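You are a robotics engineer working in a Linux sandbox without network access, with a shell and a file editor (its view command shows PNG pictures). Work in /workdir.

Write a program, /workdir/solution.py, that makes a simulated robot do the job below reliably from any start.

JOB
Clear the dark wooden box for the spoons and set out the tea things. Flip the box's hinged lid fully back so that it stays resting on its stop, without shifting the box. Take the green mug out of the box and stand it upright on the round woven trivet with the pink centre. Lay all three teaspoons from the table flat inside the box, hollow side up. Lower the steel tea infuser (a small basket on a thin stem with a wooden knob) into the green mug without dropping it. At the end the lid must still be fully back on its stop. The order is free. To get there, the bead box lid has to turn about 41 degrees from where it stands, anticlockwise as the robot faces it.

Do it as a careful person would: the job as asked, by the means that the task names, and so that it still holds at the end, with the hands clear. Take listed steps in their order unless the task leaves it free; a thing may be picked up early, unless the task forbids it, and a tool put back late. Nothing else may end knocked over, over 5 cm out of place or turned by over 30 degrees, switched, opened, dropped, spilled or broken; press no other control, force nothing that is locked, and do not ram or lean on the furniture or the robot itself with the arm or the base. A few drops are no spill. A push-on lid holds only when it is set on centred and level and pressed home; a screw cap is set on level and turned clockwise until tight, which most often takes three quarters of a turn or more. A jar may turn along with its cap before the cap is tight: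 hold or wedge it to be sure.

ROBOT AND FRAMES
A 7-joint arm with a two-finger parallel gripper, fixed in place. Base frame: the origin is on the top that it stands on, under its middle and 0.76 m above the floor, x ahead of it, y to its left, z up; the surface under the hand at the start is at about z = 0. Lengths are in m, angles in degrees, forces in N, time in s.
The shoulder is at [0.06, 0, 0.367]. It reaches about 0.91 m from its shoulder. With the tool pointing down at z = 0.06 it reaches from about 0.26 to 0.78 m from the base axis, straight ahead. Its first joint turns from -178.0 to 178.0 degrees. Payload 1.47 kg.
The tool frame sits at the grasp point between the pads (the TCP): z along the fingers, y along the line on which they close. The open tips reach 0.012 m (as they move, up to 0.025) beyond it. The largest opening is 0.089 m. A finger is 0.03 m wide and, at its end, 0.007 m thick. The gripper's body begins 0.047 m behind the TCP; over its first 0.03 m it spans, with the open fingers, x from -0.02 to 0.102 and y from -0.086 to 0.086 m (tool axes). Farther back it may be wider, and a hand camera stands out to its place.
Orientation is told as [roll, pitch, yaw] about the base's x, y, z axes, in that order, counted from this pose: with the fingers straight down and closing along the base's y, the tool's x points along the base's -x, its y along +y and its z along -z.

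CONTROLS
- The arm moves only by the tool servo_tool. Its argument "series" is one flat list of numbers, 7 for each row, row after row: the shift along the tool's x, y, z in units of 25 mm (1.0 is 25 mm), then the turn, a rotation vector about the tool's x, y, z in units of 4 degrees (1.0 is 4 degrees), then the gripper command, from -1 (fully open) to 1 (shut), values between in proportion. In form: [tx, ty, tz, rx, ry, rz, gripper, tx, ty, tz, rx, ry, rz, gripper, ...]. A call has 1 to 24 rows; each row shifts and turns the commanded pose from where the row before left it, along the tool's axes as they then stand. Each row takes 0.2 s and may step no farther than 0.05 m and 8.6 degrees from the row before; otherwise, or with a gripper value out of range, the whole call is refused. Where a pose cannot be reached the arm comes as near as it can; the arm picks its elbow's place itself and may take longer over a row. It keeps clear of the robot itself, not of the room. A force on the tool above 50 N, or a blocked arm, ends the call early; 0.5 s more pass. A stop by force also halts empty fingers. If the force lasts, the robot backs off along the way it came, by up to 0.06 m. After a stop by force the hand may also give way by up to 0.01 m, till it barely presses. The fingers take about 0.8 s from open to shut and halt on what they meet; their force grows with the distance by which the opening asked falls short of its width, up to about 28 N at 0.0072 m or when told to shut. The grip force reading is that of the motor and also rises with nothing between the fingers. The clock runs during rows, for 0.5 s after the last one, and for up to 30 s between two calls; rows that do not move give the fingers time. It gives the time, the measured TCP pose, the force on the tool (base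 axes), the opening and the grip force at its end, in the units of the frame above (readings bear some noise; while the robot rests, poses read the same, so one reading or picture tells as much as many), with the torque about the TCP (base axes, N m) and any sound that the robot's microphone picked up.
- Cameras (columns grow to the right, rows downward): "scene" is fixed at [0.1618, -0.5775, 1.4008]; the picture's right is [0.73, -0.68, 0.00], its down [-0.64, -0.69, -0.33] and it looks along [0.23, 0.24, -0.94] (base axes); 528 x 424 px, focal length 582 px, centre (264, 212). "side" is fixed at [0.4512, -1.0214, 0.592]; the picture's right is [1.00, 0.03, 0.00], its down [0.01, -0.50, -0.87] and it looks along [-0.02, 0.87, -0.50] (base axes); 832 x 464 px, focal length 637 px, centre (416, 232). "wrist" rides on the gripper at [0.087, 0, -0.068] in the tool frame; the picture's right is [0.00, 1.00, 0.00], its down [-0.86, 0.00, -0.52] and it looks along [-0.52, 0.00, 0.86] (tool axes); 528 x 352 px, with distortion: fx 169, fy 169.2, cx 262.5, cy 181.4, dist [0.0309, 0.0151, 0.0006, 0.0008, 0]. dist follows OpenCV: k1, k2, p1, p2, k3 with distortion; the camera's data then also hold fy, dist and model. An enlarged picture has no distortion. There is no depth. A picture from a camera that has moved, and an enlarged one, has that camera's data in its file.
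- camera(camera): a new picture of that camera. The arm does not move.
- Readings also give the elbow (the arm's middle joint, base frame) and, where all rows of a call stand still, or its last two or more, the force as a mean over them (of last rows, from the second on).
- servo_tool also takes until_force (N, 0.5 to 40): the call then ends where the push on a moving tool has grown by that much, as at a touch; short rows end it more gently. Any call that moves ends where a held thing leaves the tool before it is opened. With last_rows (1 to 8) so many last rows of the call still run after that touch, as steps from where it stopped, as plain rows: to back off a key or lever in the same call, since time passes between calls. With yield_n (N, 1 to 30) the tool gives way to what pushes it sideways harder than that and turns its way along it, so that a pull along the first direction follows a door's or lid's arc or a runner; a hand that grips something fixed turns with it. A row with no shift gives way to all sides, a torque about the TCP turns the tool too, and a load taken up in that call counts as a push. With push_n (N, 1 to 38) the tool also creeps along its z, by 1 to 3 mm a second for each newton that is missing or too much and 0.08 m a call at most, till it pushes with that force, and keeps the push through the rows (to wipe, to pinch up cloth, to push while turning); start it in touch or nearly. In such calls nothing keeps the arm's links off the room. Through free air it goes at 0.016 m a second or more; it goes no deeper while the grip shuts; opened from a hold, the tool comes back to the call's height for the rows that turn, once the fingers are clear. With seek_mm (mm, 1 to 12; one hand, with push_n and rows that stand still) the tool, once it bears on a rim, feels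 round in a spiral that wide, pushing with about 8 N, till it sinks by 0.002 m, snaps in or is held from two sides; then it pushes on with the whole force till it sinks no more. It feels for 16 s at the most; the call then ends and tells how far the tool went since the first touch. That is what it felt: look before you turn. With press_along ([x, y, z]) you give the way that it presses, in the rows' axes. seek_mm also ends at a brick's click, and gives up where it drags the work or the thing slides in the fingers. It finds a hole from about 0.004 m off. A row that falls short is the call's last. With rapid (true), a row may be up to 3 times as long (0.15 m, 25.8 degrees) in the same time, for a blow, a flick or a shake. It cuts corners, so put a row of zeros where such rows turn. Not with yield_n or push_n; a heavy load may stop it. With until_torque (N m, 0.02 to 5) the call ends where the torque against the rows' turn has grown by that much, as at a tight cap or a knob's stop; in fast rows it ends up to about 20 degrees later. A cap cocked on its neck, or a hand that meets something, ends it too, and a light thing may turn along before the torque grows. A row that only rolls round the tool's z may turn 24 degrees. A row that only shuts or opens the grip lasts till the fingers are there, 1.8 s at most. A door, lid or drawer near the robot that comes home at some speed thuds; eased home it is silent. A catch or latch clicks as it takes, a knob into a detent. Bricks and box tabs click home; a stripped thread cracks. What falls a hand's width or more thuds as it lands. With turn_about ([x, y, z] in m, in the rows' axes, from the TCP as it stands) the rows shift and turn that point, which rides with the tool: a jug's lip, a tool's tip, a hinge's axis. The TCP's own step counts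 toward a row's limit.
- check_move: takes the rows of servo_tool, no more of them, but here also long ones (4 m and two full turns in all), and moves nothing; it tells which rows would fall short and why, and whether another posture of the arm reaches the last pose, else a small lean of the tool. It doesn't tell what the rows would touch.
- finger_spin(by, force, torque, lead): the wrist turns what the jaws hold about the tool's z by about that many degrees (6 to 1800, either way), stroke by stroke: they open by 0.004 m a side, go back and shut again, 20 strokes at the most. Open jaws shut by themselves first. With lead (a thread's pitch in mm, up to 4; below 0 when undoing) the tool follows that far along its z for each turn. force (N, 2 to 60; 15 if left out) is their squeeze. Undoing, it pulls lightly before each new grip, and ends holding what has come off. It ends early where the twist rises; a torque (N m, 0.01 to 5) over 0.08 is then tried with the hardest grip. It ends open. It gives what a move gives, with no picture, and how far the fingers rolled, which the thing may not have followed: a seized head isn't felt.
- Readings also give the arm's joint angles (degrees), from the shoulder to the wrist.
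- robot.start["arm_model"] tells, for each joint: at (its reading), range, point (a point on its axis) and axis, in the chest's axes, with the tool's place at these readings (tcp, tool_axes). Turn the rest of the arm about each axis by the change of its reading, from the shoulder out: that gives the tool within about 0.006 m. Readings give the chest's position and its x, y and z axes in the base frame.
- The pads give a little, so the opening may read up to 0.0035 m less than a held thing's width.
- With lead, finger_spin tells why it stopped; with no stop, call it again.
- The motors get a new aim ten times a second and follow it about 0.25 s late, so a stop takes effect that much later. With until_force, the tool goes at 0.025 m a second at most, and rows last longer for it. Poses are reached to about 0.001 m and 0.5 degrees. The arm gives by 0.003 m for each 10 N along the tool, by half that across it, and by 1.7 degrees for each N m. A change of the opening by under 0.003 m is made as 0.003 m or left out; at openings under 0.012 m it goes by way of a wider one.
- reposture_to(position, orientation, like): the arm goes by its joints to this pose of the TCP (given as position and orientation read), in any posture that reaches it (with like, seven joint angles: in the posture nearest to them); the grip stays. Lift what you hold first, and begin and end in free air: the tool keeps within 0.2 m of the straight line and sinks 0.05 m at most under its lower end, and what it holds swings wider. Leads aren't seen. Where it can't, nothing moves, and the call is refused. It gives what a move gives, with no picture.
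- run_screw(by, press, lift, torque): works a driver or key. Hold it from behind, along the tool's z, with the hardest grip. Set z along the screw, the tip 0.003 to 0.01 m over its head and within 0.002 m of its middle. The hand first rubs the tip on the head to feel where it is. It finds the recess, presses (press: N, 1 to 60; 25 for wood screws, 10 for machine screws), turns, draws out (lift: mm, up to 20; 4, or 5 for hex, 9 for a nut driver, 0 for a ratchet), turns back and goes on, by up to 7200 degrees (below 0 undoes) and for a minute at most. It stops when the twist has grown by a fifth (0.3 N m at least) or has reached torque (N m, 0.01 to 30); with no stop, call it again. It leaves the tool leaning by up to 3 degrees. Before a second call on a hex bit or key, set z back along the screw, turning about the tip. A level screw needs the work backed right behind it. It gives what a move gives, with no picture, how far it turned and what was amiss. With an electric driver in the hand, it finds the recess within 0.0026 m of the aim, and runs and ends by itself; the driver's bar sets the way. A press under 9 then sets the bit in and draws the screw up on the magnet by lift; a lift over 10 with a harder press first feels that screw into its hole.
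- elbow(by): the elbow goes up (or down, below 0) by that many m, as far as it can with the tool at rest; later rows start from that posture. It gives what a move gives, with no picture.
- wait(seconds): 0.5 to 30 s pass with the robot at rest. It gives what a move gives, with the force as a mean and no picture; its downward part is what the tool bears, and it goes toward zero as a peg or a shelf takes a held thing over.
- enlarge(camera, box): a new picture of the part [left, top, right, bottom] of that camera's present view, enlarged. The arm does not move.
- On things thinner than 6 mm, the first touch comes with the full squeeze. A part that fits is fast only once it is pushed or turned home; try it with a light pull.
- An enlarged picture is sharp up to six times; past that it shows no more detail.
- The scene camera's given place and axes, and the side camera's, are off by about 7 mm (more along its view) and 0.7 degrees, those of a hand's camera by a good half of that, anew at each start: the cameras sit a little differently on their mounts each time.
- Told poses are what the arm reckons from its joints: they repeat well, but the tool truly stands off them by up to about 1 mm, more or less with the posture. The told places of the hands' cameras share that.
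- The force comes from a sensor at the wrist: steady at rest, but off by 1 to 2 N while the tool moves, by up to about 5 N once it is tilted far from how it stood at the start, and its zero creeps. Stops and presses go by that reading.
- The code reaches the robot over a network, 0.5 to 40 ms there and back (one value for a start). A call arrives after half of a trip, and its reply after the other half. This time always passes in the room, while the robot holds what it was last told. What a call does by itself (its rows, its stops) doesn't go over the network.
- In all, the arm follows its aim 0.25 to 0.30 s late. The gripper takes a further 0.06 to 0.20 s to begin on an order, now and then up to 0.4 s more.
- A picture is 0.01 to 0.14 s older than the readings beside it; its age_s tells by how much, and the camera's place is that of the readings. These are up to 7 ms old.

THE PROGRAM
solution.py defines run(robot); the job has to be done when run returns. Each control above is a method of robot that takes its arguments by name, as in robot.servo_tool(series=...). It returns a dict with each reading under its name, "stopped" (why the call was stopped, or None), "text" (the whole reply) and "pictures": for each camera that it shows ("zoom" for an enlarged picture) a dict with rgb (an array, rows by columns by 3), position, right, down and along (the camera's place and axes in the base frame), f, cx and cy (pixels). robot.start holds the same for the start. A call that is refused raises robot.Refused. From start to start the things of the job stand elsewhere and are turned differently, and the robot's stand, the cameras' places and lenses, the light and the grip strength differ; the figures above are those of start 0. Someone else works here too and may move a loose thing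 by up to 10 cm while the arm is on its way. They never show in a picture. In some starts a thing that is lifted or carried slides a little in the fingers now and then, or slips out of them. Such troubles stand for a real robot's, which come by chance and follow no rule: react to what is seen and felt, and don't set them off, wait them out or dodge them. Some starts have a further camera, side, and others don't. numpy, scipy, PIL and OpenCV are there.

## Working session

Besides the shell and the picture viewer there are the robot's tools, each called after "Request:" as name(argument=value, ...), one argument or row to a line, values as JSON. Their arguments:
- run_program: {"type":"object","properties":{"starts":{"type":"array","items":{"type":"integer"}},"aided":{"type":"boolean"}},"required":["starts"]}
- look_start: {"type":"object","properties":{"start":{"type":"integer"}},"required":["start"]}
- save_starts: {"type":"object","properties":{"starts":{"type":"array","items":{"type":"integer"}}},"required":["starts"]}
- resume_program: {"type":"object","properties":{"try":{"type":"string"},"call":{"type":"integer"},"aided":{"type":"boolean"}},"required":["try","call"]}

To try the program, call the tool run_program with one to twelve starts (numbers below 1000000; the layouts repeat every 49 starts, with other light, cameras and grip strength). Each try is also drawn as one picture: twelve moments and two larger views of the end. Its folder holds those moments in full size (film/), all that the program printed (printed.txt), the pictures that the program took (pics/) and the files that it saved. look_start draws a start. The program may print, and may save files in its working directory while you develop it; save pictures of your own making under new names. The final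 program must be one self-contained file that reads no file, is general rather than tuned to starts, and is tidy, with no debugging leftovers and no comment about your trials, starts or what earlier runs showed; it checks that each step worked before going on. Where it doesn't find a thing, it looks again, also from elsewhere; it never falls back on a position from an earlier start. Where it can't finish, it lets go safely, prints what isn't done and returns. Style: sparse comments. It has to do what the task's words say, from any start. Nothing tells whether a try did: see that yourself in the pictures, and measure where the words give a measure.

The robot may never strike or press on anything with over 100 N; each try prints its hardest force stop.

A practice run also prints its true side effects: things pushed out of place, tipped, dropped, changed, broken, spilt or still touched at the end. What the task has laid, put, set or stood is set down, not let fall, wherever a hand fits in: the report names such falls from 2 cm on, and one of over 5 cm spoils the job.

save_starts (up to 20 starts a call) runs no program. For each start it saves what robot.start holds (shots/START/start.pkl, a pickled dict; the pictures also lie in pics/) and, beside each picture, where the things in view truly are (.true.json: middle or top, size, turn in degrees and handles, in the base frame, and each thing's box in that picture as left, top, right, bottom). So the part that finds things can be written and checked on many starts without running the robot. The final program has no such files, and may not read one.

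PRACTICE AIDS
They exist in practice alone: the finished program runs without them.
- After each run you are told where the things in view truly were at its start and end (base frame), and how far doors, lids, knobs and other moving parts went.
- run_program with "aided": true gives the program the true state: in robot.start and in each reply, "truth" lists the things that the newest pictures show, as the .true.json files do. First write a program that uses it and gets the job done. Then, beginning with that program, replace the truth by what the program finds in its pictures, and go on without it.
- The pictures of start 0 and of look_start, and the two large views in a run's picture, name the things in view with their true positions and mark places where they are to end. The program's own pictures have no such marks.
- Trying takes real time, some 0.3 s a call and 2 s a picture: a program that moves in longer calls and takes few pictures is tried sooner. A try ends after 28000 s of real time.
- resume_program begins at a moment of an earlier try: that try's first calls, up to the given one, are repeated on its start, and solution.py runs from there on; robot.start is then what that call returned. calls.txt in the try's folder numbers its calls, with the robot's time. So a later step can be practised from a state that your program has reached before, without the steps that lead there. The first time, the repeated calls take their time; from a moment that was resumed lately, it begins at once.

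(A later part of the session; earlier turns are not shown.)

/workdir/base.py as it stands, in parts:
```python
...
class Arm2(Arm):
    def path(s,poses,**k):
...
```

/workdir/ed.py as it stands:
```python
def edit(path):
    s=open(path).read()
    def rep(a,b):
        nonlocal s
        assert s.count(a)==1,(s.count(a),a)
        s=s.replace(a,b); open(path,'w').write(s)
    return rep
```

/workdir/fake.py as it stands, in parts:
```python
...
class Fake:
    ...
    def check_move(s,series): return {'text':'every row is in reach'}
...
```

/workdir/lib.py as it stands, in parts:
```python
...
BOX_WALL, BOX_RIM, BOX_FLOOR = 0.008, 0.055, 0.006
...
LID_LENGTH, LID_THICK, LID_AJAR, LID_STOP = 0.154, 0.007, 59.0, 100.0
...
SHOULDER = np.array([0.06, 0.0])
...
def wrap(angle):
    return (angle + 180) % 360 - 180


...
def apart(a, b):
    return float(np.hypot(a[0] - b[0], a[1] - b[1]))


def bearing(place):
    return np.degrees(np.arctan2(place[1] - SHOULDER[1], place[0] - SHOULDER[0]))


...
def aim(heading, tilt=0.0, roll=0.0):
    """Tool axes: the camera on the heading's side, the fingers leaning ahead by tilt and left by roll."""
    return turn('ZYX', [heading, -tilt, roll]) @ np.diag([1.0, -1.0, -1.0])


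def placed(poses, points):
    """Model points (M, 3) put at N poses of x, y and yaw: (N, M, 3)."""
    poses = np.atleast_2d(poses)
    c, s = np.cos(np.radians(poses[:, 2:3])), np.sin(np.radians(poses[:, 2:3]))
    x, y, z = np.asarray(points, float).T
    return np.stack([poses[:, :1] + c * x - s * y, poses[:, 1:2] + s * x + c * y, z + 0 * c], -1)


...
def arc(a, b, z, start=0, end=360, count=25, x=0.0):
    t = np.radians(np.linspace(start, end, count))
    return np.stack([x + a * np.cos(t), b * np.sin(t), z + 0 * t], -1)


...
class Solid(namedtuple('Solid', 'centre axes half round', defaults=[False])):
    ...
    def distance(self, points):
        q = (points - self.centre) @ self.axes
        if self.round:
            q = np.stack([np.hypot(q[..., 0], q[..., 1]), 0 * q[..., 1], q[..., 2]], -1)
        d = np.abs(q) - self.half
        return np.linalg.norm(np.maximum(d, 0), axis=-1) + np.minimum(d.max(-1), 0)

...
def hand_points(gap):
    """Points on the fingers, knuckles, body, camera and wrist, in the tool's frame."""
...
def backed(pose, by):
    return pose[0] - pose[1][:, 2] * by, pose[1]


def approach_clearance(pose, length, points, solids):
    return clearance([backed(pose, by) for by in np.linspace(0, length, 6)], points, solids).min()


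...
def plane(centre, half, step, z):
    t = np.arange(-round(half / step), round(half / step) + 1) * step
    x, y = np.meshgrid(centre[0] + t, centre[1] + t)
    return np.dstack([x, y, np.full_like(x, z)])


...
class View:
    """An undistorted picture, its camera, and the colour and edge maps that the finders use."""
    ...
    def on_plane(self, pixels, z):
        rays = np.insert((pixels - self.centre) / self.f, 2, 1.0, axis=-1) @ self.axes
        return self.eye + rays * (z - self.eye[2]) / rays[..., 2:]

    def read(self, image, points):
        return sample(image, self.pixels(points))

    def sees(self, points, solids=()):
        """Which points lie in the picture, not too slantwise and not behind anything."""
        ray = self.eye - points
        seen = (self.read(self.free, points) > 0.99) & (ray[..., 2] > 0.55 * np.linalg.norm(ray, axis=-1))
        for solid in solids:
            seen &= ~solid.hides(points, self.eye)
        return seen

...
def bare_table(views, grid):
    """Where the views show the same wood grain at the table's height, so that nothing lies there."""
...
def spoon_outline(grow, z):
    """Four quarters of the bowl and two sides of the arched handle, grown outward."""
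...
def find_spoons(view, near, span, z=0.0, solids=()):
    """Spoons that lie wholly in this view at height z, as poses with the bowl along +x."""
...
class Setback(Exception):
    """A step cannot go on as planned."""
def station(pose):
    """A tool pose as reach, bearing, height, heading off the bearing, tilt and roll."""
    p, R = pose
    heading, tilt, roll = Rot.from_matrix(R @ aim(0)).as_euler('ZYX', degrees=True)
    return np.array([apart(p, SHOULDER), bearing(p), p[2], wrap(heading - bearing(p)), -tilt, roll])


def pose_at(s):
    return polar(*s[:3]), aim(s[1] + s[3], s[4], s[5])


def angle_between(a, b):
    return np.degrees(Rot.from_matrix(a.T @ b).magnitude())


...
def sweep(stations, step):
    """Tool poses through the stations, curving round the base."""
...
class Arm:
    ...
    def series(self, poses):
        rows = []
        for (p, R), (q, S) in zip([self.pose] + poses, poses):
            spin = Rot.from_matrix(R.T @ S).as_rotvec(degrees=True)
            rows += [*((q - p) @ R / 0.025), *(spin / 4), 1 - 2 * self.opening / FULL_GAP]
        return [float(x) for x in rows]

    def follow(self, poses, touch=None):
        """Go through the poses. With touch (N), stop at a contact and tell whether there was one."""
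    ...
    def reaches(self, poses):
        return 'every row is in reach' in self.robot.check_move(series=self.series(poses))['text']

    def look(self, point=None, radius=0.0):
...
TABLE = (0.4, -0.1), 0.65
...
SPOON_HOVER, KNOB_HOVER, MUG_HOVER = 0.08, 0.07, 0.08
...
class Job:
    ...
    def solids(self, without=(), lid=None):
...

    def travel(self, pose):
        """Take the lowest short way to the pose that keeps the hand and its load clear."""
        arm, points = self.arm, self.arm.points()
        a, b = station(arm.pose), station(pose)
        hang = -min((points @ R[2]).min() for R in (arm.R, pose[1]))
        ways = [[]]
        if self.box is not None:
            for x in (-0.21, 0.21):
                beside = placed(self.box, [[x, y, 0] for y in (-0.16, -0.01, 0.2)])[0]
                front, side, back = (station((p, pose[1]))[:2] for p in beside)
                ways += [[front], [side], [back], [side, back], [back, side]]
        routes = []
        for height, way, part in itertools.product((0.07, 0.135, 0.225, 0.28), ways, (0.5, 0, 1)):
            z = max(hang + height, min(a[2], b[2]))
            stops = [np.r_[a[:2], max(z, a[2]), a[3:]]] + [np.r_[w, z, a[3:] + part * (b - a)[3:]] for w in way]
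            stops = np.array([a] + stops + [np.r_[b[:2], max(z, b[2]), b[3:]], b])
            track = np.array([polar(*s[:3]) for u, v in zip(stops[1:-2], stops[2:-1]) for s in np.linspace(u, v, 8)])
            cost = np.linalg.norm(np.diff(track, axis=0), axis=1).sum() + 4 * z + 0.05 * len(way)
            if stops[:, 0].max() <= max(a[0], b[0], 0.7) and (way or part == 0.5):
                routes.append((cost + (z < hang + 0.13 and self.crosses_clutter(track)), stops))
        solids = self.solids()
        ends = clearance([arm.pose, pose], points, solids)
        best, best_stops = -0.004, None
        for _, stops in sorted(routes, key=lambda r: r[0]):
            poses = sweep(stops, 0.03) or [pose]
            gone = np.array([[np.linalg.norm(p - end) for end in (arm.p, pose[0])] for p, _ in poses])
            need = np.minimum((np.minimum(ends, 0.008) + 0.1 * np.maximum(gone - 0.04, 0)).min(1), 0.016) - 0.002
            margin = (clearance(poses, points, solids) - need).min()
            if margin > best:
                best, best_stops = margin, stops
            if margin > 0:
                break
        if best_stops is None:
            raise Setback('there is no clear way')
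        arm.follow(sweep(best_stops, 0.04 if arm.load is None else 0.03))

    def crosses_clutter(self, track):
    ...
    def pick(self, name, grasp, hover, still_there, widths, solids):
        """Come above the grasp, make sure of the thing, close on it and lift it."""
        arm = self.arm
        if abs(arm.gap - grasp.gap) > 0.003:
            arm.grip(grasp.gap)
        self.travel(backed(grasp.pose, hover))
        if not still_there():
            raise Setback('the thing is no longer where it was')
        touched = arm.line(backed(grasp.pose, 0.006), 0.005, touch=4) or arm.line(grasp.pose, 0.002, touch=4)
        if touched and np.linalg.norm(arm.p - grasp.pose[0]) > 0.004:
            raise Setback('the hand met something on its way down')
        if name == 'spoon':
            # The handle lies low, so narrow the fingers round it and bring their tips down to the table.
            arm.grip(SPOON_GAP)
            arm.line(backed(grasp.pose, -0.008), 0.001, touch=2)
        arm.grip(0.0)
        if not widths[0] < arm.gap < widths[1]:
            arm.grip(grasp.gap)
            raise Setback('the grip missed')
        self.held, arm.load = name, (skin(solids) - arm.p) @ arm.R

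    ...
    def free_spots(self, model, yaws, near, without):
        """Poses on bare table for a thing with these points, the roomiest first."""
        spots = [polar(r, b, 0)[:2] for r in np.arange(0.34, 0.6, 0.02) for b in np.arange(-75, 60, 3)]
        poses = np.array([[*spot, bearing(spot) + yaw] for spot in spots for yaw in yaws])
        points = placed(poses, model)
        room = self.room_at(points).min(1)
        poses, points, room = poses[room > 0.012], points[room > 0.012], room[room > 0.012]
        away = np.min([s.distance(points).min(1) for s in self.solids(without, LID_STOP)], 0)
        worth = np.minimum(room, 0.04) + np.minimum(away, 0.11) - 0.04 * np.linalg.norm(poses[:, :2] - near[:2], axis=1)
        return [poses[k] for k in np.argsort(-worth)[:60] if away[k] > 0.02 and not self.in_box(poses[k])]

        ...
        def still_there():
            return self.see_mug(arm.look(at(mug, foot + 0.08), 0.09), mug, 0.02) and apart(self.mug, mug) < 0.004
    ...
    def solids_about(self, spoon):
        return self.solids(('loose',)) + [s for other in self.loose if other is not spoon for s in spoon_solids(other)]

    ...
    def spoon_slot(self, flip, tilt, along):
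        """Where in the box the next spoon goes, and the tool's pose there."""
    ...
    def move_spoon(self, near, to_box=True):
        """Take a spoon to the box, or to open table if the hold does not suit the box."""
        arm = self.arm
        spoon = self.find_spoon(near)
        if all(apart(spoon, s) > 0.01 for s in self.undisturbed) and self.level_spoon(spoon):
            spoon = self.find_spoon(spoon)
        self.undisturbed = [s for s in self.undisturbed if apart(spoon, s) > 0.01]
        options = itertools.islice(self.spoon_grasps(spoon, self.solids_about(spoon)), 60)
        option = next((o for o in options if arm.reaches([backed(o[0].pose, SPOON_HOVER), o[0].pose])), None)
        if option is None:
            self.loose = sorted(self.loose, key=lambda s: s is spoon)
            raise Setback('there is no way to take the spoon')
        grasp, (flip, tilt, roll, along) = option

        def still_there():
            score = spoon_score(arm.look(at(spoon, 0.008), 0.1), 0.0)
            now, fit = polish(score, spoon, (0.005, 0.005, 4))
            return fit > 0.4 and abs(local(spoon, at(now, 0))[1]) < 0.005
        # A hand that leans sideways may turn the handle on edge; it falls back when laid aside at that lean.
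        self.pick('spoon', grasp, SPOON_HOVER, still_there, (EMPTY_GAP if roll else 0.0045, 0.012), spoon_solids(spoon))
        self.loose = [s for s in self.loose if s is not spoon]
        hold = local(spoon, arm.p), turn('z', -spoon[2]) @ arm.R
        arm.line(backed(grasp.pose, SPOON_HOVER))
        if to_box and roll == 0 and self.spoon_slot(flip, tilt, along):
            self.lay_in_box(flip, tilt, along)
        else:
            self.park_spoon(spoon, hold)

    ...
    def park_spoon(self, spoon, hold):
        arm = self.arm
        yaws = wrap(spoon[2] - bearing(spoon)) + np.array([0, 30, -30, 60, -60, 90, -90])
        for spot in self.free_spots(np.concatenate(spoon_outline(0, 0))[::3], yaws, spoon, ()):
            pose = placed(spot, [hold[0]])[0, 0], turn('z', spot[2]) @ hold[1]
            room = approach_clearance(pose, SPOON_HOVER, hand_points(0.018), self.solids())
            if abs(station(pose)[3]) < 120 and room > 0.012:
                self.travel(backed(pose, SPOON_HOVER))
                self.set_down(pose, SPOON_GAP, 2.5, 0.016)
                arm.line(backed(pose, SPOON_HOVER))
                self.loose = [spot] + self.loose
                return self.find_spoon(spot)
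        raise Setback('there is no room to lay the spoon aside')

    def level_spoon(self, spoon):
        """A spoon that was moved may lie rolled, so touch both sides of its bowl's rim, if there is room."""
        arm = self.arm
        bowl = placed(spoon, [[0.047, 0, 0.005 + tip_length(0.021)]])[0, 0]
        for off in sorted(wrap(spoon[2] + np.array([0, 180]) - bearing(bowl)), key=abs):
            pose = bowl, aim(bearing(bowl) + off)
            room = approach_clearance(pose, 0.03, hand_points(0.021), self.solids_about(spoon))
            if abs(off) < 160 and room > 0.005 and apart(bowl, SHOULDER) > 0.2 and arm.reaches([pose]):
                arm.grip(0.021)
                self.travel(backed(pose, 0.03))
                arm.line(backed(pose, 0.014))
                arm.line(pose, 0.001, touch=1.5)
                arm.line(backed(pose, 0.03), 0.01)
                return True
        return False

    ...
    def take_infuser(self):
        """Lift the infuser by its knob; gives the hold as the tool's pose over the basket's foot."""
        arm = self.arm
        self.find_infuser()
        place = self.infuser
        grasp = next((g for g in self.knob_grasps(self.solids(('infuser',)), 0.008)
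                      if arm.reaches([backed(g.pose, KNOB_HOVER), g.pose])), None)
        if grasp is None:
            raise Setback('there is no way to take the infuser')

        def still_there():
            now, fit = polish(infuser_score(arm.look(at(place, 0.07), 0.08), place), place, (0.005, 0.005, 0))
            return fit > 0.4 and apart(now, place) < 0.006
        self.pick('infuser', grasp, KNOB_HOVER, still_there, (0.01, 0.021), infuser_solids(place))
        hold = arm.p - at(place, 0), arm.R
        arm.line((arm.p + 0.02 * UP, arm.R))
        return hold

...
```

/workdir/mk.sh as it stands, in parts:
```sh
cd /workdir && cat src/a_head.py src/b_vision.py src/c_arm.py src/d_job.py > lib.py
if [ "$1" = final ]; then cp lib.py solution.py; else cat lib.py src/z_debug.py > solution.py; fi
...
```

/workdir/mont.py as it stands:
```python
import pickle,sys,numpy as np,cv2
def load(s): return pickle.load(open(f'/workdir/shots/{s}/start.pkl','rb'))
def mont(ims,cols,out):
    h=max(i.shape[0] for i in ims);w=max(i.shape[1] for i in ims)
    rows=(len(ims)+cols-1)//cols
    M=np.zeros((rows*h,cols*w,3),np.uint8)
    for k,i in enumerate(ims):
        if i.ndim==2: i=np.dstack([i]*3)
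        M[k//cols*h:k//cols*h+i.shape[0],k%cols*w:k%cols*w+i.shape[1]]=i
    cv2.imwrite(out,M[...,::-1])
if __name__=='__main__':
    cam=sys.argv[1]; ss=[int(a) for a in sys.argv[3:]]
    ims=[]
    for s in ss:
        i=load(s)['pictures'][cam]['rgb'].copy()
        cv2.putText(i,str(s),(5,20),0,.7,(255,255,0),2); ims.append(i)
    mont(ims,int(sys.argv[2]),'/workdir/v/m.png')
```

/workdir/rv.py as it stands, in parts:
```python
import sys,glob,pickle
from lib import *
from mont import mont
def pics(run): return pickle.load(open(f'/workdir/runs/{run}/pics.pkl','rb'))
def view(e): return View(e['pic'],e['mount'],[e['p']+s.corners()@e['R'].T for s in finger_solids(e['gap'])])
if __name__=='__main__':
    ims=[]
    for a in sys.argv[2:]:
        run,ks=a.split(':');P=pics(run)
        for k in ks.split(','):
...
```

```bash
cd /workdir && cat > cl.py <<'E'
import json,glob,os,sys
from PIL import Image
from lib import *
def files(run): return sorted(glob.glob(f'/workdir/runs/{run}/pics/*_zoom.png'),key=lambda f:int(os.path.basename(f).split('_')[0]))
def cview(f,mount=np.zeros(6)):
    d=json.load(open(f[:-4]+'.json')); d['rgb']=np.array(Image.open(f).convert('RGB')); return View(d,mount)
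if __name__=='__main__':
    run=sys.argv[1]
    for k in range(int(sys.argv[2]),int(sys.argv[3])):
        f=files(run)[k]; v=cview(f); c=v.on_plane(np.array([0.5,0.5])*v.rgb.shape[1::-1],0)
        print(k,os.path.basename(f),'eye',v.eye.round(3),[(p.round(3).tolist(),round(s,2)) for p,s in find_spoons(v,c,0.15) if s>0.55])
E
echo 265; python cl.py 028_start265 20 25; echo 259; python cl.py 028_start259 20 25; echo 250; python cl.py 028_start250 31 36
cat > t23.py <<'E'
from rv import *
ims=[]
for run in ('029_start250','029_start278'):
    P=pics(run); m=P[13]['mount']; V=[view(dict(e,mount=m)) for e in P[:12]]
    bare=bare_table(V,plane(*TABLE,0.002,0)); room=cv2.distanceTransform(bare,cv2.DIST_L2,5)*0.002
    g=plane(*TABLE,0.002,0); seen=[v.sees(g) for v in V]
    rgb=sum(v.read(v.rgb,g)*s[...,None] for v,s in zip(V,seen))/np.maximum(sum(seen),1)[...,None]
    rgb[...,1]+=60*bare; ims.append(np.clip(rgb,0,255).astype(np.uint8)[::-1][40:480,100:600].copy())
mont(ims,2,'/workdir/v/m.png')
E
python t23.py
```

```text
265
20 097_zoom.png eye [ 0.157 -0.342  0.368] [([0.12, -0.206, 116.182], 1.0)]
21 101_zoom.png eye [ 0.156 -0.282  0.174] [([0.12, -0.204, 115.81], 0.95)]
22 117_zoom.png eye [ 0.157 -0.342  0.367] [([0.068, -0.19, 120.008], 0.91)]
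23 122_zoom.png eye [ 0.123 -0.283  0.175] [([0.069, -0.187, 121.0], 0.84)]
24 133_zoom.png eye [ 0.518 -0.453  0.18 ] []
259
20 093_zoom.png eye [ 0.455 -0.551  0.394] [([0.45, -0.548, 127.364], 0.89)]
21 098_zoom.png eye [ 0.503 -0.614  0.175] [([0.449, -0.547, 127.81], 0.85)]
22 113_zoom.png eye [ 0.453 -0.552  0.394] [([0.373, -0.502, 129.182], 0.94)]
23 127_zoom.png eye [ 0.419 -0.574  0.368] [([0.376, -0.504, 127.5], 0.95)]
24 131_zoom.png eye [ 0.429 -0.568  0.175] [([0.373, -0.5, 127.81], 0.96)]
250
31 188_zoom.png eye [ 0.501 -0.06   0.176] [([0.428, -0.087, 21.492], 1.0)]
32 202_zoom.png eye [ 0.504 -0.113  0.368] [([0.35, -0.069, 18.682], 1.03)]
33 215_zoom.png eye [ 0.428 -0.088  0.367] [([0.35, -0.069, 18.372], 1.04)]
34 220_zoom.png eye [ 0.425 -0.041  0.175] [([0.351, -0.064, 18.062], 0.97)]
35 229_zoom.png eye [0.806 0.076 0.183] []
```

View /workdir/v/m.png

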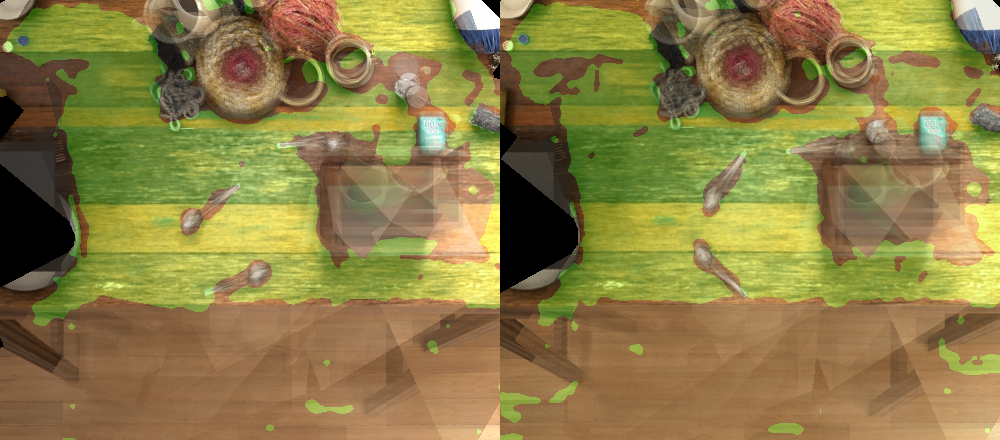

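```bash
cd /workdir && sed -n 131,182p runs/028_start290/calls.txt | awk '{printf "%s:%s:%s ", $1,$2,substr($4,1,3)}'; echo; python - <<'E'
import sys; sys.path.insert(0,'/workdir')
from cl import *
from mont import mont
F=files('028_start269'); print(len(F))
ims=[]
for k in range(20,33):
    i=np.array(Image.open(F[k]).convert('RGB')); i=(255*(i/255)**.8).astype(np.uint8); i=cv2.resize(i,(396,264)); cv2.putText(i,f'{k} {os.path.basename(F[k])}',(3,14),0,.5,(255,255,0),1); ims.append(i)
mont(ims[:12],4,'/workdir/v/m.png')
E
cat > solution.py <<'E'
def run(robot):
    r = robot.start
    print(r['position'], r['orientation'], r['joint angles'])
E
```

```text
131:214.6:enl 132:215.0:che 133:216.6:ser 134:219.6:ser 135:219.7:enl 136:223.3:ser 137:224.7:ser 138:226.0:ser 139:227.4:ser 140:228.8:ser 141:229.7:elb 142:231.6:ser 143:233.7:ser 144:234.4:ser 145:239.8:ser 146:241.5:ser 147:242.7:ser 148:243.6:elb 149:245.1:ser 150:245.2:che 151:247.8:ser 152:249.6:ser 153:251.2:rep 154:251.9:ser 155:252.0:enl 156:252.5:che 157:254.3:ser 158:257.7:ser 159:258.7:ser 160:261.4:ser 161:262.8:ser 162:262.8:che 163:265.5:ser 164:267.0:ser 165:268.7:rep 166:269.5:ser 167:269.5:enl 168:270.1:che 169:271.6:ser 170:274.7:ser 171:274.7:enl 172:278.3:ser 173:279.7:ser 174:281.1:ser 175:282.3:ser 176:283.6:ser 177:284.5:elb 178:286.5:ser 179:293.1:ser 180:295.3:ser 181:295.4:enl 182:296.3:ser 
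38
```

View /workdir/v/m.png

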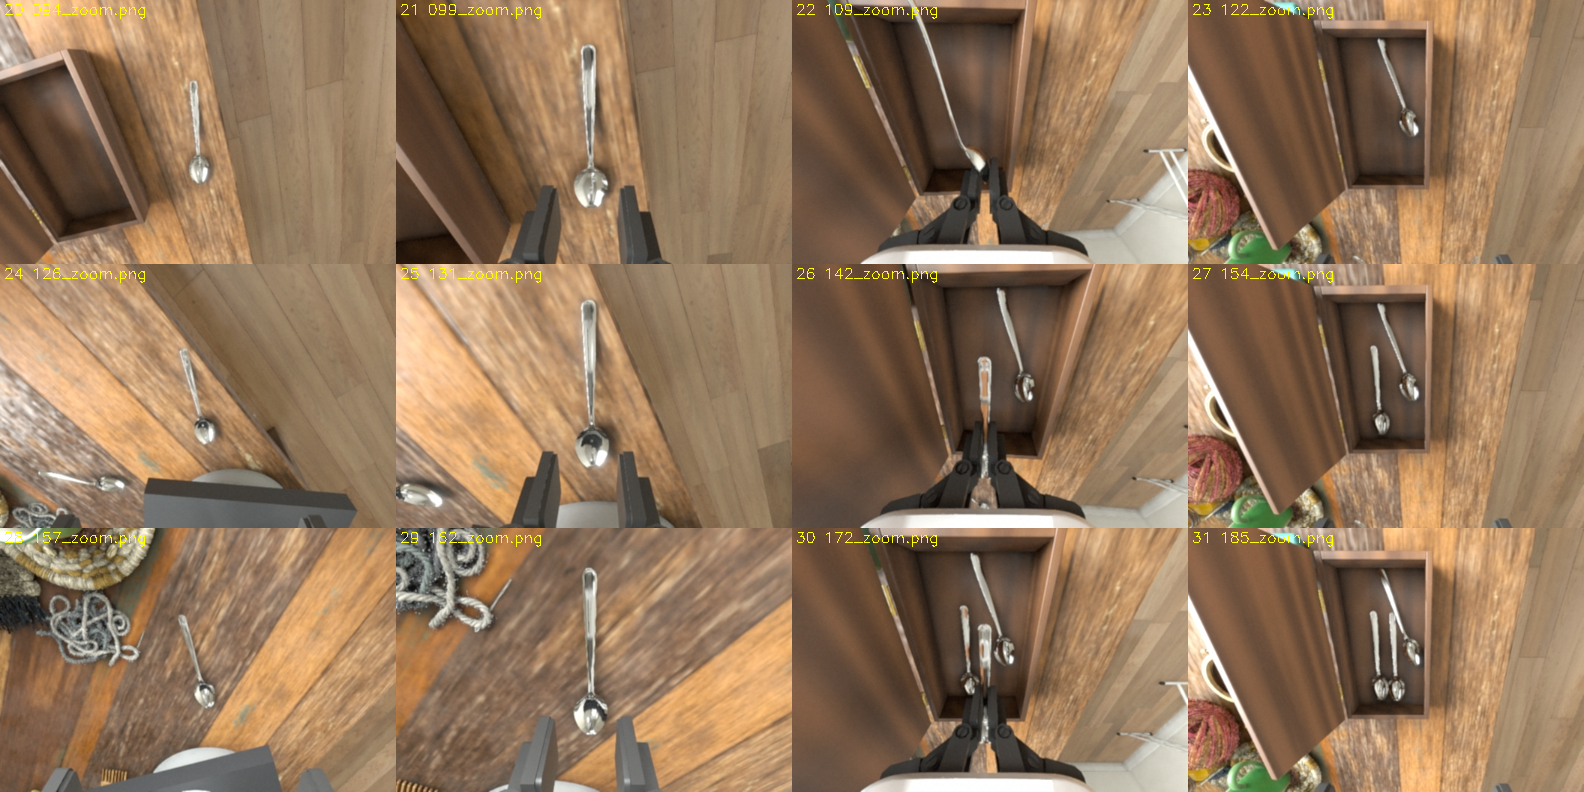

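```bash
cd /workdir && cat > solution.py <<'E'
def run(robot):
    r = robot.start
    print(r['position'], r['orientation'], r['joint angles'], r['finger_gap'])
    for q in robot.camera(camera='wrist')['truth']:
        if q['name'] == 'teaspoon': print(q['centre'], q['yaw'], 'tilt', q['tilt'], q.get('foot_top_z'))
E
python - <<'E'
import sys; sys.path.insert(0,'/workdir')
from cl import *
from mont import mont
F=files('028_start269')
ims=[cv2.resize((255*(np.array(Image.open(F[k]).convert('RGB'))[20:260,170:350]/255)**.75).astype(np.uint8),None,fx=2.5,fy=2.5,interpolation=cv2.INTER_CUBIC) for k in (27,31,37)]
mont(ims,3,'/workdir/v/m.png')
E
```

```text
(no output)
```

Request:
resume_program(
  try="028_start269",
  call=187,
  aided=true,
)

```text
refused: call: 1 to 186 in that try
```

Request:
resume_program(
  try="028_start290",
  call=142,
  aided=true,
)

```text
start 290: the program ran to its end; ended at 232 s after 1 calls; force stops 0; side effects: teaspoon is still touched; picture: runs/030_start290/film.png
truly, at the start (base frame, m): bead box lid middle [0.7, 0.105, 0.124], turned to 58.6 degrees (shut 0.0, open 100.0); mug middle [0.698, 0.075, 0.054], turned 0.0 degrees; round weaving middle [0.437, 0.336, 0.021], turned 0.0 degrees; teaspoon middle [0.47, -0.078, 0.007], turned -21.0 degrees; bead box top [0.7, 0.07, 0.006], turned 0.0 degrees; teaspoon middle [0.231, 0.114, 0.007], turned -19.0 degrees; teaspoon middle [0.452, 0.175, 0.007], turned 29.0 degrees; filled tea infuser middle [0.692, 0.25, 0.07], turned 69.0 degrees; tea bag tag middle [0.302, 0.418, 0.063], turned to 1.2 degrees (shut -35.0, open 35.0); cream mug middle [0.332, 0.444, 0.061], turned 0.0 degrees; coral yarn ball middle [0.558, 0.422, 0.056], turned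 0.0 degrees; amber jar candle middle [0.471, 0.484, 0.044], turned -11.0 degrees; fringed mug rug middle [0.354, 0.431, 0.005], turned 41.0 degrees; short speckled yarn middle [0.323, 0.284, 0.005]; long speckled yarn middle [0.311, 0.286, 0.006]; charcoal yarn middle [0.309, 0.277, 0.004]
truly, at the end (base frame, m): bead box lid middle [0.7, 0.159, 0.132], turned to 100.0 degrees (shut 0.0, open 100.0); mug middle [0.457, 0.343, 0.071], turned 0.0 degrees; round weaving middle [0.437, 0.337, 0.019], turned -1.0 degrees; teaspoon middle [0.723, 0.037, 0.013], turned 0.0 degrees; bead box top [0.7, 0.07, 0.006], turned 0.0 degrees; teaspoon middle [0.231, 0.114, 0.089], turned -20.0 degrees; teaspoon middle [0.723, 0.088, 0.013], turned 0.0 degrees; filled tea infuser middle [0.692, 0.25, 0.07], turned 69.0 degrees; tapestry needle middle [0.313, 0.215, 0.001], turned -90.0 degrees; thick speckled yarn middle [0.303, 0.26, 0.006]; slate yarn middle [0.309, 0.272, 0.003]; blue-grey yarn middle [0.285, 0.288, 0.005]; charcoal yarn middle [0.308, 0.277, 0.004]; long speckled yarn middle [0.312, 0.287, 0.006]; short speckled yarn middle [0.323, 0.285, 0.005]; weaving comb middle [0.015, 0.156, 0.004], turned 14.0 degrees
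truly, parts that move: bead box lid turns from 0 (shut) to 100 (open) degrees: 58.6 at the start, 58.6 to 100 on the way, 100 at the end; tea bag tag turns from -35 (shut) to 35 (open) degrees: 1.2 at the start, -0.3 to 1.2 on the way, -0.3 at the end; count key slides from 0 (shut) to 3 (open) mm: -0 at the start, -0 to -0 on the way, -0 at the end; smallest embroidery hoop screw turns from 0 (shut) to 360 (open) degrees: 0 at the start, 0 to 0 on the way, 0 at the end; red clear key slides from 0 (shut) to 3 (open) mm: -0 at the start, -0 to -0 on the way, -0 at the end
[0.229, 0.1149, 0.1069] [0.0, -0.2, 159.9] [20.8, -18.1, 23.5, 181.1, 25.1, 17.3, 39.2] 0.0067
[0.723, 0.037, 0.013] 0.0 tilt 0 [0.006, 0.02]
[0.231, 0.114, 0.089] -20.0 tilt 1 [0.081, 0.096]
[0.723, 0.088, 0.013] 0.0 tilt 5 [0.005, 0.021]
```

View /workdir/v/m.png

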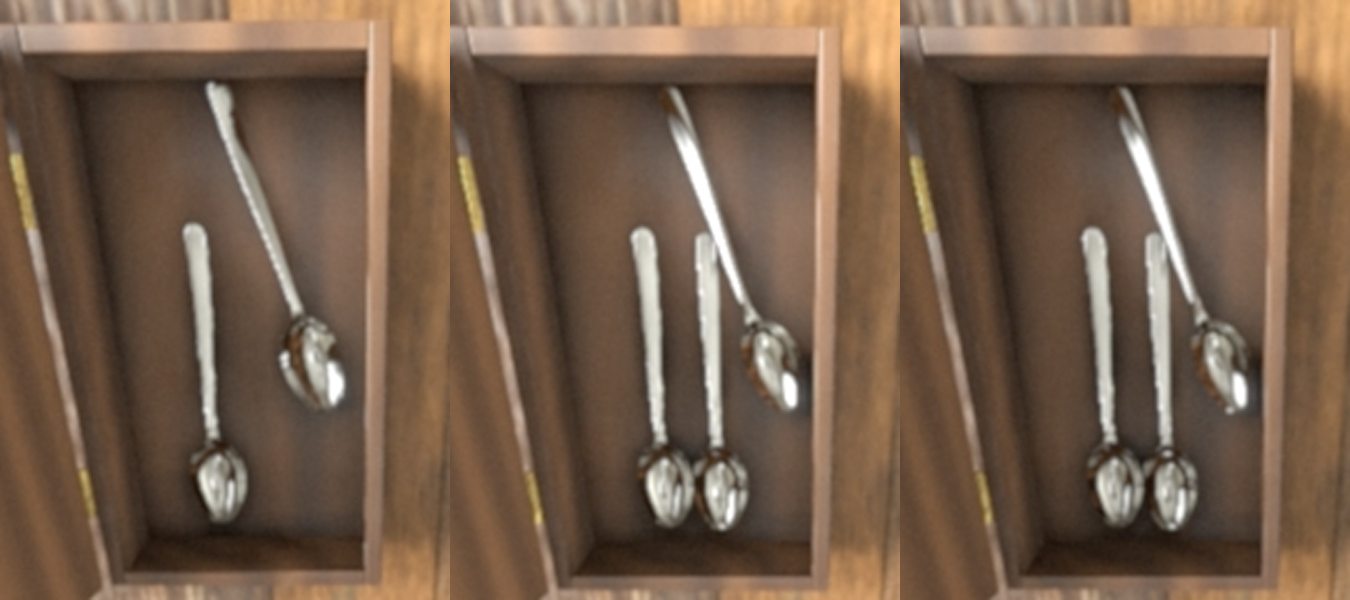

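Request:
resume_program(
  try="028_start269",
  call=186,
  aided=true,
)

```text
start 269: the program ran to its end; ended at 299 s after 1 calls; force stops 0; side effects: none; picture: runs/031_start269/film.png
truly, at the start (base frame, m): bead box lid middle [0.498, -0.35, 0.124], turned to 58.6 degrees (shut 0.0, open 100.0); mug middle [0.476, -0.37, 0.054], turned -45.0 degrees; round weaving middle [0.476, -0.001, 0.021], turned -45.0 degrees; teaspoon middle [0.337, -0.479, 0.007], turned 124.0 degrees; bead box top [0.474, -0.374, 0.006], turned -45.0 degrees; teaspoon middle [0.082, -0.222, 0.007], turned 110.0 degrees; teaspoon middle [0.255, -0.066, 0.007], turned 177.0 degrees; filled tea infuser middle [0.8, -0.128, 0.07], turned -77.0 degrees; tea bag tag middle [0.438, 0.153, 0.063], turned to 1.2 degrees (shut -35.0, open 35.0); cream mug middle [0.477, 0.15, 0.061], turned -45.0 degrees; coral yarn ball middle [0.623, -0.025, 0.056], turned -45.0 degrees; short speckled yarn middle [0.358, 0.044, 0.005]; long speckled yarn middle [0.351, 0.053, 0.006]; thick speckled yarn middle [0.328, 0.039, 0.007]; charcoal yarn middle [0.343, 0.048, 0.004]; slate yarn middle [0.34, 0.044, 0.003]
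truly, at the end (base frame, m): bead box lid middle [0.537, -0.311, 0.132], turned to 100.0 degrees (shut 0.0, open 100.0); mug middle [0.493, -0.007, 0.07], turned -44.0 degrees; round weaving middle [0.477, 0.0, 0.019], turned -46.0 degrees; teaspoon middle [0.482, -0.417, 0.013], turned 158.0 degrees; bead box top [0.474, -0.374, 0.006], turned -45.0 degrees; teaspoon middle [0.473, -0.349, 0.013], turned 134.0 degrees; teaspoon middle [0.451, -0.368, 0.013], turned 134.0 degrees; filled tea infuser middle [0.48, 0.005, 0.099], turned -126.0 degrees; bead box middle [0.474, -0.374, 0.028], turned -45.0 degrees; count key middle [0.636, -0.368, 0.02], slid to -0.0 (shut 0.0, open 0.003); row counter middle [0.647, -0.357, 0.01], turned -45.0 degrees; ten-centimetre embroidery hoop middle [0.535, -0.094, 0.005], turned 114.0 degrees; ten-centimetre embroidery hoop outer ring middle [0.539, -0.092, 0.005], turned 114.0 degrees; smallest embroidery hoop middle [0.631, -0.144, 0.014], turned 55.0 degrees; smallest embroidery hoop outer ring middle [0.635, -0.146, 0.014], turned 55.0 degrees; plain bamboo ring middle [0.631, -0.141, 0.005], turned -45.0 degrees
truly, parts that move: bead box lid turns from 0 (shut) to 100 (open) degrees: 58.6 at the start, 58.6 to 100 on the way, 100 at the end; tea bag tag turns from -35 (shut) to 35 (open) degrees: 1.2 at the start, 0.1 to 1.2 on the way, 0.1 at the end; count key slides from 0 (shut) to 3 (open) mm: -0 at the start, -0 to -0 on the way, -0 at the end; pattern book cover turns from 0 (shut) to 175 (open) degrees: -0 at the start, -0 to -0 on the way, -0 at the end; small spray bottle trigger turns from 0 (shut) to 20 (open) degrees: -0 at the start, -0 to -0 on the way, -0 at the end
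[0.4035, -0.3726, 0.3008] [0.1, 0.1, 135.0] [-38.5, 8.4, -9.2, 111.3, 1.4, 60.3, -3.4] 0.089
[0.482, -0.417, 0.013] 158.0 tilt 18 [0.002, 0.025]
[0.473, -0.349, 0.013] 134.0 tilt 0 [0.006, 0.02]
[0.451, -0.368, 0.013] 134.0 tilt 0 [0.006, 0.02]
```

```bash
cd /workdir && python - <<'E'
from ed import edit
rep=edit('src/c_arm.py')
rep("""        return 'every row is in reach' in self.robot.check_move(series=self.series(poses))['text']
""","""        way = [pose_at(s) for s in np.linspace(station(self.pose), station(poses[0]), 5)[1:-1]]
        return 'every row is in reach' in self.robot.check_move(series=self.series(way + poses))['text']
""")
rep("""def angle_between(a, b):""","""def raised(s, z):
    \"\"\"The station lifted to z, and kept out of where the elbow would have to fold past its end.\"\"\"
    return np.r_[max(s[0], 0.24), s[1], max(s[2], z), s[3:]]


def angle_between(a, b):""")
rep=edit('src/d_job.py')
rep('''    def travel(self, pose):
        """Take the lowest short way to the pose that keeps the hand and its load clear."""
        arm, points = self.arm, self.arm.points()
''','''    def route(self, pose, points):
        """The stations of the lowest short way to the pose that keeps these points on the tool clear, or None."""
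        arm = self.arm
''')
rep('''            stops = [np.r_[a[:2], max(z, a[2]), a[3:]]] + [np.r_[w, z, a[3:] + part * (b - a)[3:]] for w in way]
            stops = np.array([a] + stops + [np.r_[b[:2], max(z, b[2]), b[3:]], b])
''','''            between = [np.r_[w, z, a[3:] + part * (b - a)[3:]] for w in way]
            stops = np.array([a, raised(a, z), *between, raised(b, z), b])
''')
rep('''        if best_stops is None:
            raise Setback('there is no clear way')
        arm.follow(sweep(best_stops, 0.04 if arm.load is None else 0.03))
''','''        return best_stops

    def travel(self, pose):
        stops = self.route(pose, self.arm.points())
        if stops is None:
            raise Setback('there is no clear way')
        self.arm.follow(sweep(stops, 0.04 if self.arm.load is None else 0.03))

    def gets_to(self, pose, hover, points):
        """Whether the arm reaches the pose, and has a clear way to hover above it."""
        above = backed(pose, hover)
        return self.arm.reaches([above, pose]) and self.route(above, points) is not None
''')
rep('''        if name == 'spoon':
            # The handle''','''        if name == 'spoon':
            if not still_there():
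                raise Setback('the spoon does not lie between the fingers')
            # The handle''')
rep('''        away = np.min([s.distance(points).min(1) for s in self.solids(without, LID_STOP)], 0)
        worth = np.minimum(room, 0.04) + np.minimum(away, 0.11) - 0.04 * np.linalg.norm(poses[:, :2] - near[:2], axis=1)
''','''        column = placed(poses, [[0, 0, z] for z in (0.08, 0.14, 0.2)])
        away, overhead = (np.min([s.distance(p).min(1) for s in self.solids(without, LID_STOP)], 0)
                          for p in (points, column))
        worth = np.minimum(room, 0.04) + np.minimum(away, 0.11) + 2 * np.minimum(overhead, 0.1) \\
            - 0.04 * np.linalg.norm(poses[:, :2] - near[:2], axis=1)
''')
rep('''        option = next((o for o in options if arm.reaches([backed(o[0].pose, SPOON_HOVER), o[0].pose])), None)
''','''        option = next((o for o in options if self.gets_to(o[0].pose, SPOON_HOVER, hand_points(o[0].gap))), None)
''')
rep('''        if to_box and roll == 0 and self.spoon_slot(flip, tilt, along):
''','''        slot = to_box and roll == 0 and self.spoon_slot(flip, tilt, along)
        if slot and self.gets_to(slot[1], SPOON_HOVER, arm.points()):
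''')
rep('''            room = approach_clearance(pose, SPOON_HOVER, hand_points(0.018), self.solids())
            if abs(station(pose)[3]) < 120 and room > 0.012:
''','''            room = approach_clearance(pose, SPOON_HOVER, hand_points(0.018), self.solids())
            if abs(station(pose)[3]) < 120 and room > 0.012 and self.gets_to(pose, SPOON_HOVER, arm.points()):
''')
rep('''            pose = bowl, aim(bearing(bowl) + off)
            room = approach_clearance(pose, 0.03, hand_points(0.021), self.solids_about(spoon))
            if abs(off) < 160 and room > 0.005 and apart(bowl, SHOULDER) > 0.2 and arm.reaches([pose]):
''','''            pose, hand = (bowl, aim(bearing(bowl) + off)), hand_points(0.021)
            room = approach_clearance(pose, 0.03, hand, self.solids_about(spoon))
            if abs(off) < 160 and room > 0.005 and apart(bowl, SHOULDER) > 0.2 and self.gets_to(pose, 0.03, hand):
''')
rep('''                      if arm.reaches([backed(g.pose, KNOB_HOVER), g.pose])), None)''','''                      if self.gets_to(g.pose, KNOB_HOVER, hand_points(g.gap))), None)''')
E
cat > t24.py <<'E'
from rv import *
import re
for run in ('029_start250','029_start278','016_start21','016_start41','016_start34','016_start5','016_start35'):
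    P=pics(run); m=P[13]['mount']; V=[view(dict(e,mount=m)) for e in P[:12]]
    j=Job.__new__(Job); j.held=None; j.laid=[]; j.lid=59; j.mug_foot=BOX_FLOOR; j.infuser_foot=0
    j.room=cv2.distanceTransform(bare_table(V,plane(*TABLE,0.002,0)),cv2.DIST_L2,5)*0.002
    T={}
    for e in P[:12]:
        for q in e['truth']: T[(q['name'],tuple(q.get('centre',q.get('top'))[:2]))]=q
    g=lambda n:[np.array([*k[1],q['yaw']]) for k,q in T.items() if k[0]==n]
    j.box=g('bead box')[0]; j.mug=g('mug')[0]; j.infuser=g('filled tea infuser')[0]; S=g('teaspoon')
    sp=min(S,key=lambda s:apart(s,placed(j.box,[[0,0.12,0]])[0,0])); j.loose=[s for s in S if s is not sp]
    yaws=wrap(sp[2]-bearing(sp))+np.array([0,30,-30,60,-60,90,-90])
    F=j.free_spots(np.concatenate(spoon_outline(0,0))[::3],yaws,sp,())
    print(run,'box',j.box,'spoon',sp,[f.round(2).tolist() for f in F[:3]],len(F))
    j.loose=S; F=j.free_spots(arc(0.02,0.02,0.01,count=9),[0],j.infuser,('infuser',)); print('    infuser',j.infuser,[f[:2].round(2).tolist() for f in F[:3]],'others',[s[:2].tolist() for s in S])
E
cp solution.py /tmp/keep.py; cat src/a_head.py src/b_vision.py src/c_arm.py src/d_job.py > lib.py; python t24.py
```

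```text
029_start250 box [0.7  0.07 0.  ] spoon [0.572 0.186 5.   ] [[0.35, 0.19, 18.03], [0.45, 0.2, 12.03], [0.48, 0.04, 51.03]] 60
    infuser [   0.758    0.295 -101.   ] [[0.35, 0.19], [0.34, 0.2], [0.36, 0.2]] others [[0.374, 0.06], [0.423, -0.089], [0.572, 0.186]]
029_start278 box [0.7  0.07 0.  ] spoon [0.59  0.174 6.   ] [[0.5, 0.05, -96.18], [0.48, 0.02, 80.82], [0.48, 0.0, -72.18]] 60
    infuser [  0.699   0.209 -91.   ] [[0.48, 0.0], [0.48, 0.02], [0.49, 0.07]] others [[0.403, 0.109], [0.393, -0.072], [0.59, 0.174]]
016_start21 box [0.65 0.07 0.  ] spoon [ 5.99e-01  1.73e-01 -1.76e+02] [[0.46, -0.06, 157.21], [0.46, -0.06, 127.21], [0.44, -0.06, 157.21]] 60
    infuser [   0.807    0.317 -139.   ] [[0.42, -0.04], [0.44, -0.06], [0.44, -0.04]] others [[0.333, 0.07], [0.294, -0.07], [0.599, 0.173]]
016_start41 box [0.7  0.07 0.  ] spoon [ 0.563  0.185 -3.   ] [[0.44, 0.12, -95.19], [0.44, 0.12, -65.19], [0.45, 0.1, 81.81]] 60
    infuser [   0.748    0.302 -137.   ] [[0.44, 0.06], [0.46, 0.06], [0.41, 0.07]] others [[0.52, -0.074], [0.227, 0.002], [0.563, 0.185]]
016_start34 box [0.7  0.07 0.  ] spoon [  0.455   0.139 114.   ] [[0.38, 0.11, 142.61], [0.38, 0.12, 115.61], [0.38, 0.12, 145.61]] 60
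    infuser [  0.68    0.217 -26.   ] [[0.47, -0.07], [0.46, -0.06], [0.48, -0.04]] others [[0.266, -0.057], [0.212, 0.067], [0.455, 0.139]]
016_start5 box [0.7  0.07 0.  ] spoon [0.572 0.186 5.   ] [[0.35, 0.19, 18.03], [0.42, 0.21, -14.97], [0.35, 0.17, 45.03]] 60
    infuser [   0.758    0.295 -101.   ] [[0.34, 0.2], [0.35, 0.19], [0.36, 0.2]] others [[0.374, 0.06], [0.423, -0.089], [0.572, 0.186]]
016_start35 box [0.7  0.07 0.  ] spoon [  0.448   0.206 179.   ] [[0.41, -0.07, 199.03], [0.39, -0.07, 199.03], [0.45, -0.08, 169.03]] 60
    infuser [  0.774   0.44  120.   ] [[0.43, -0.08], [0.41, -0.07], [0.47, -0.07]] others [[0.368, 0.051], [0.193, 0.098], [0.448, 0.206]]
```

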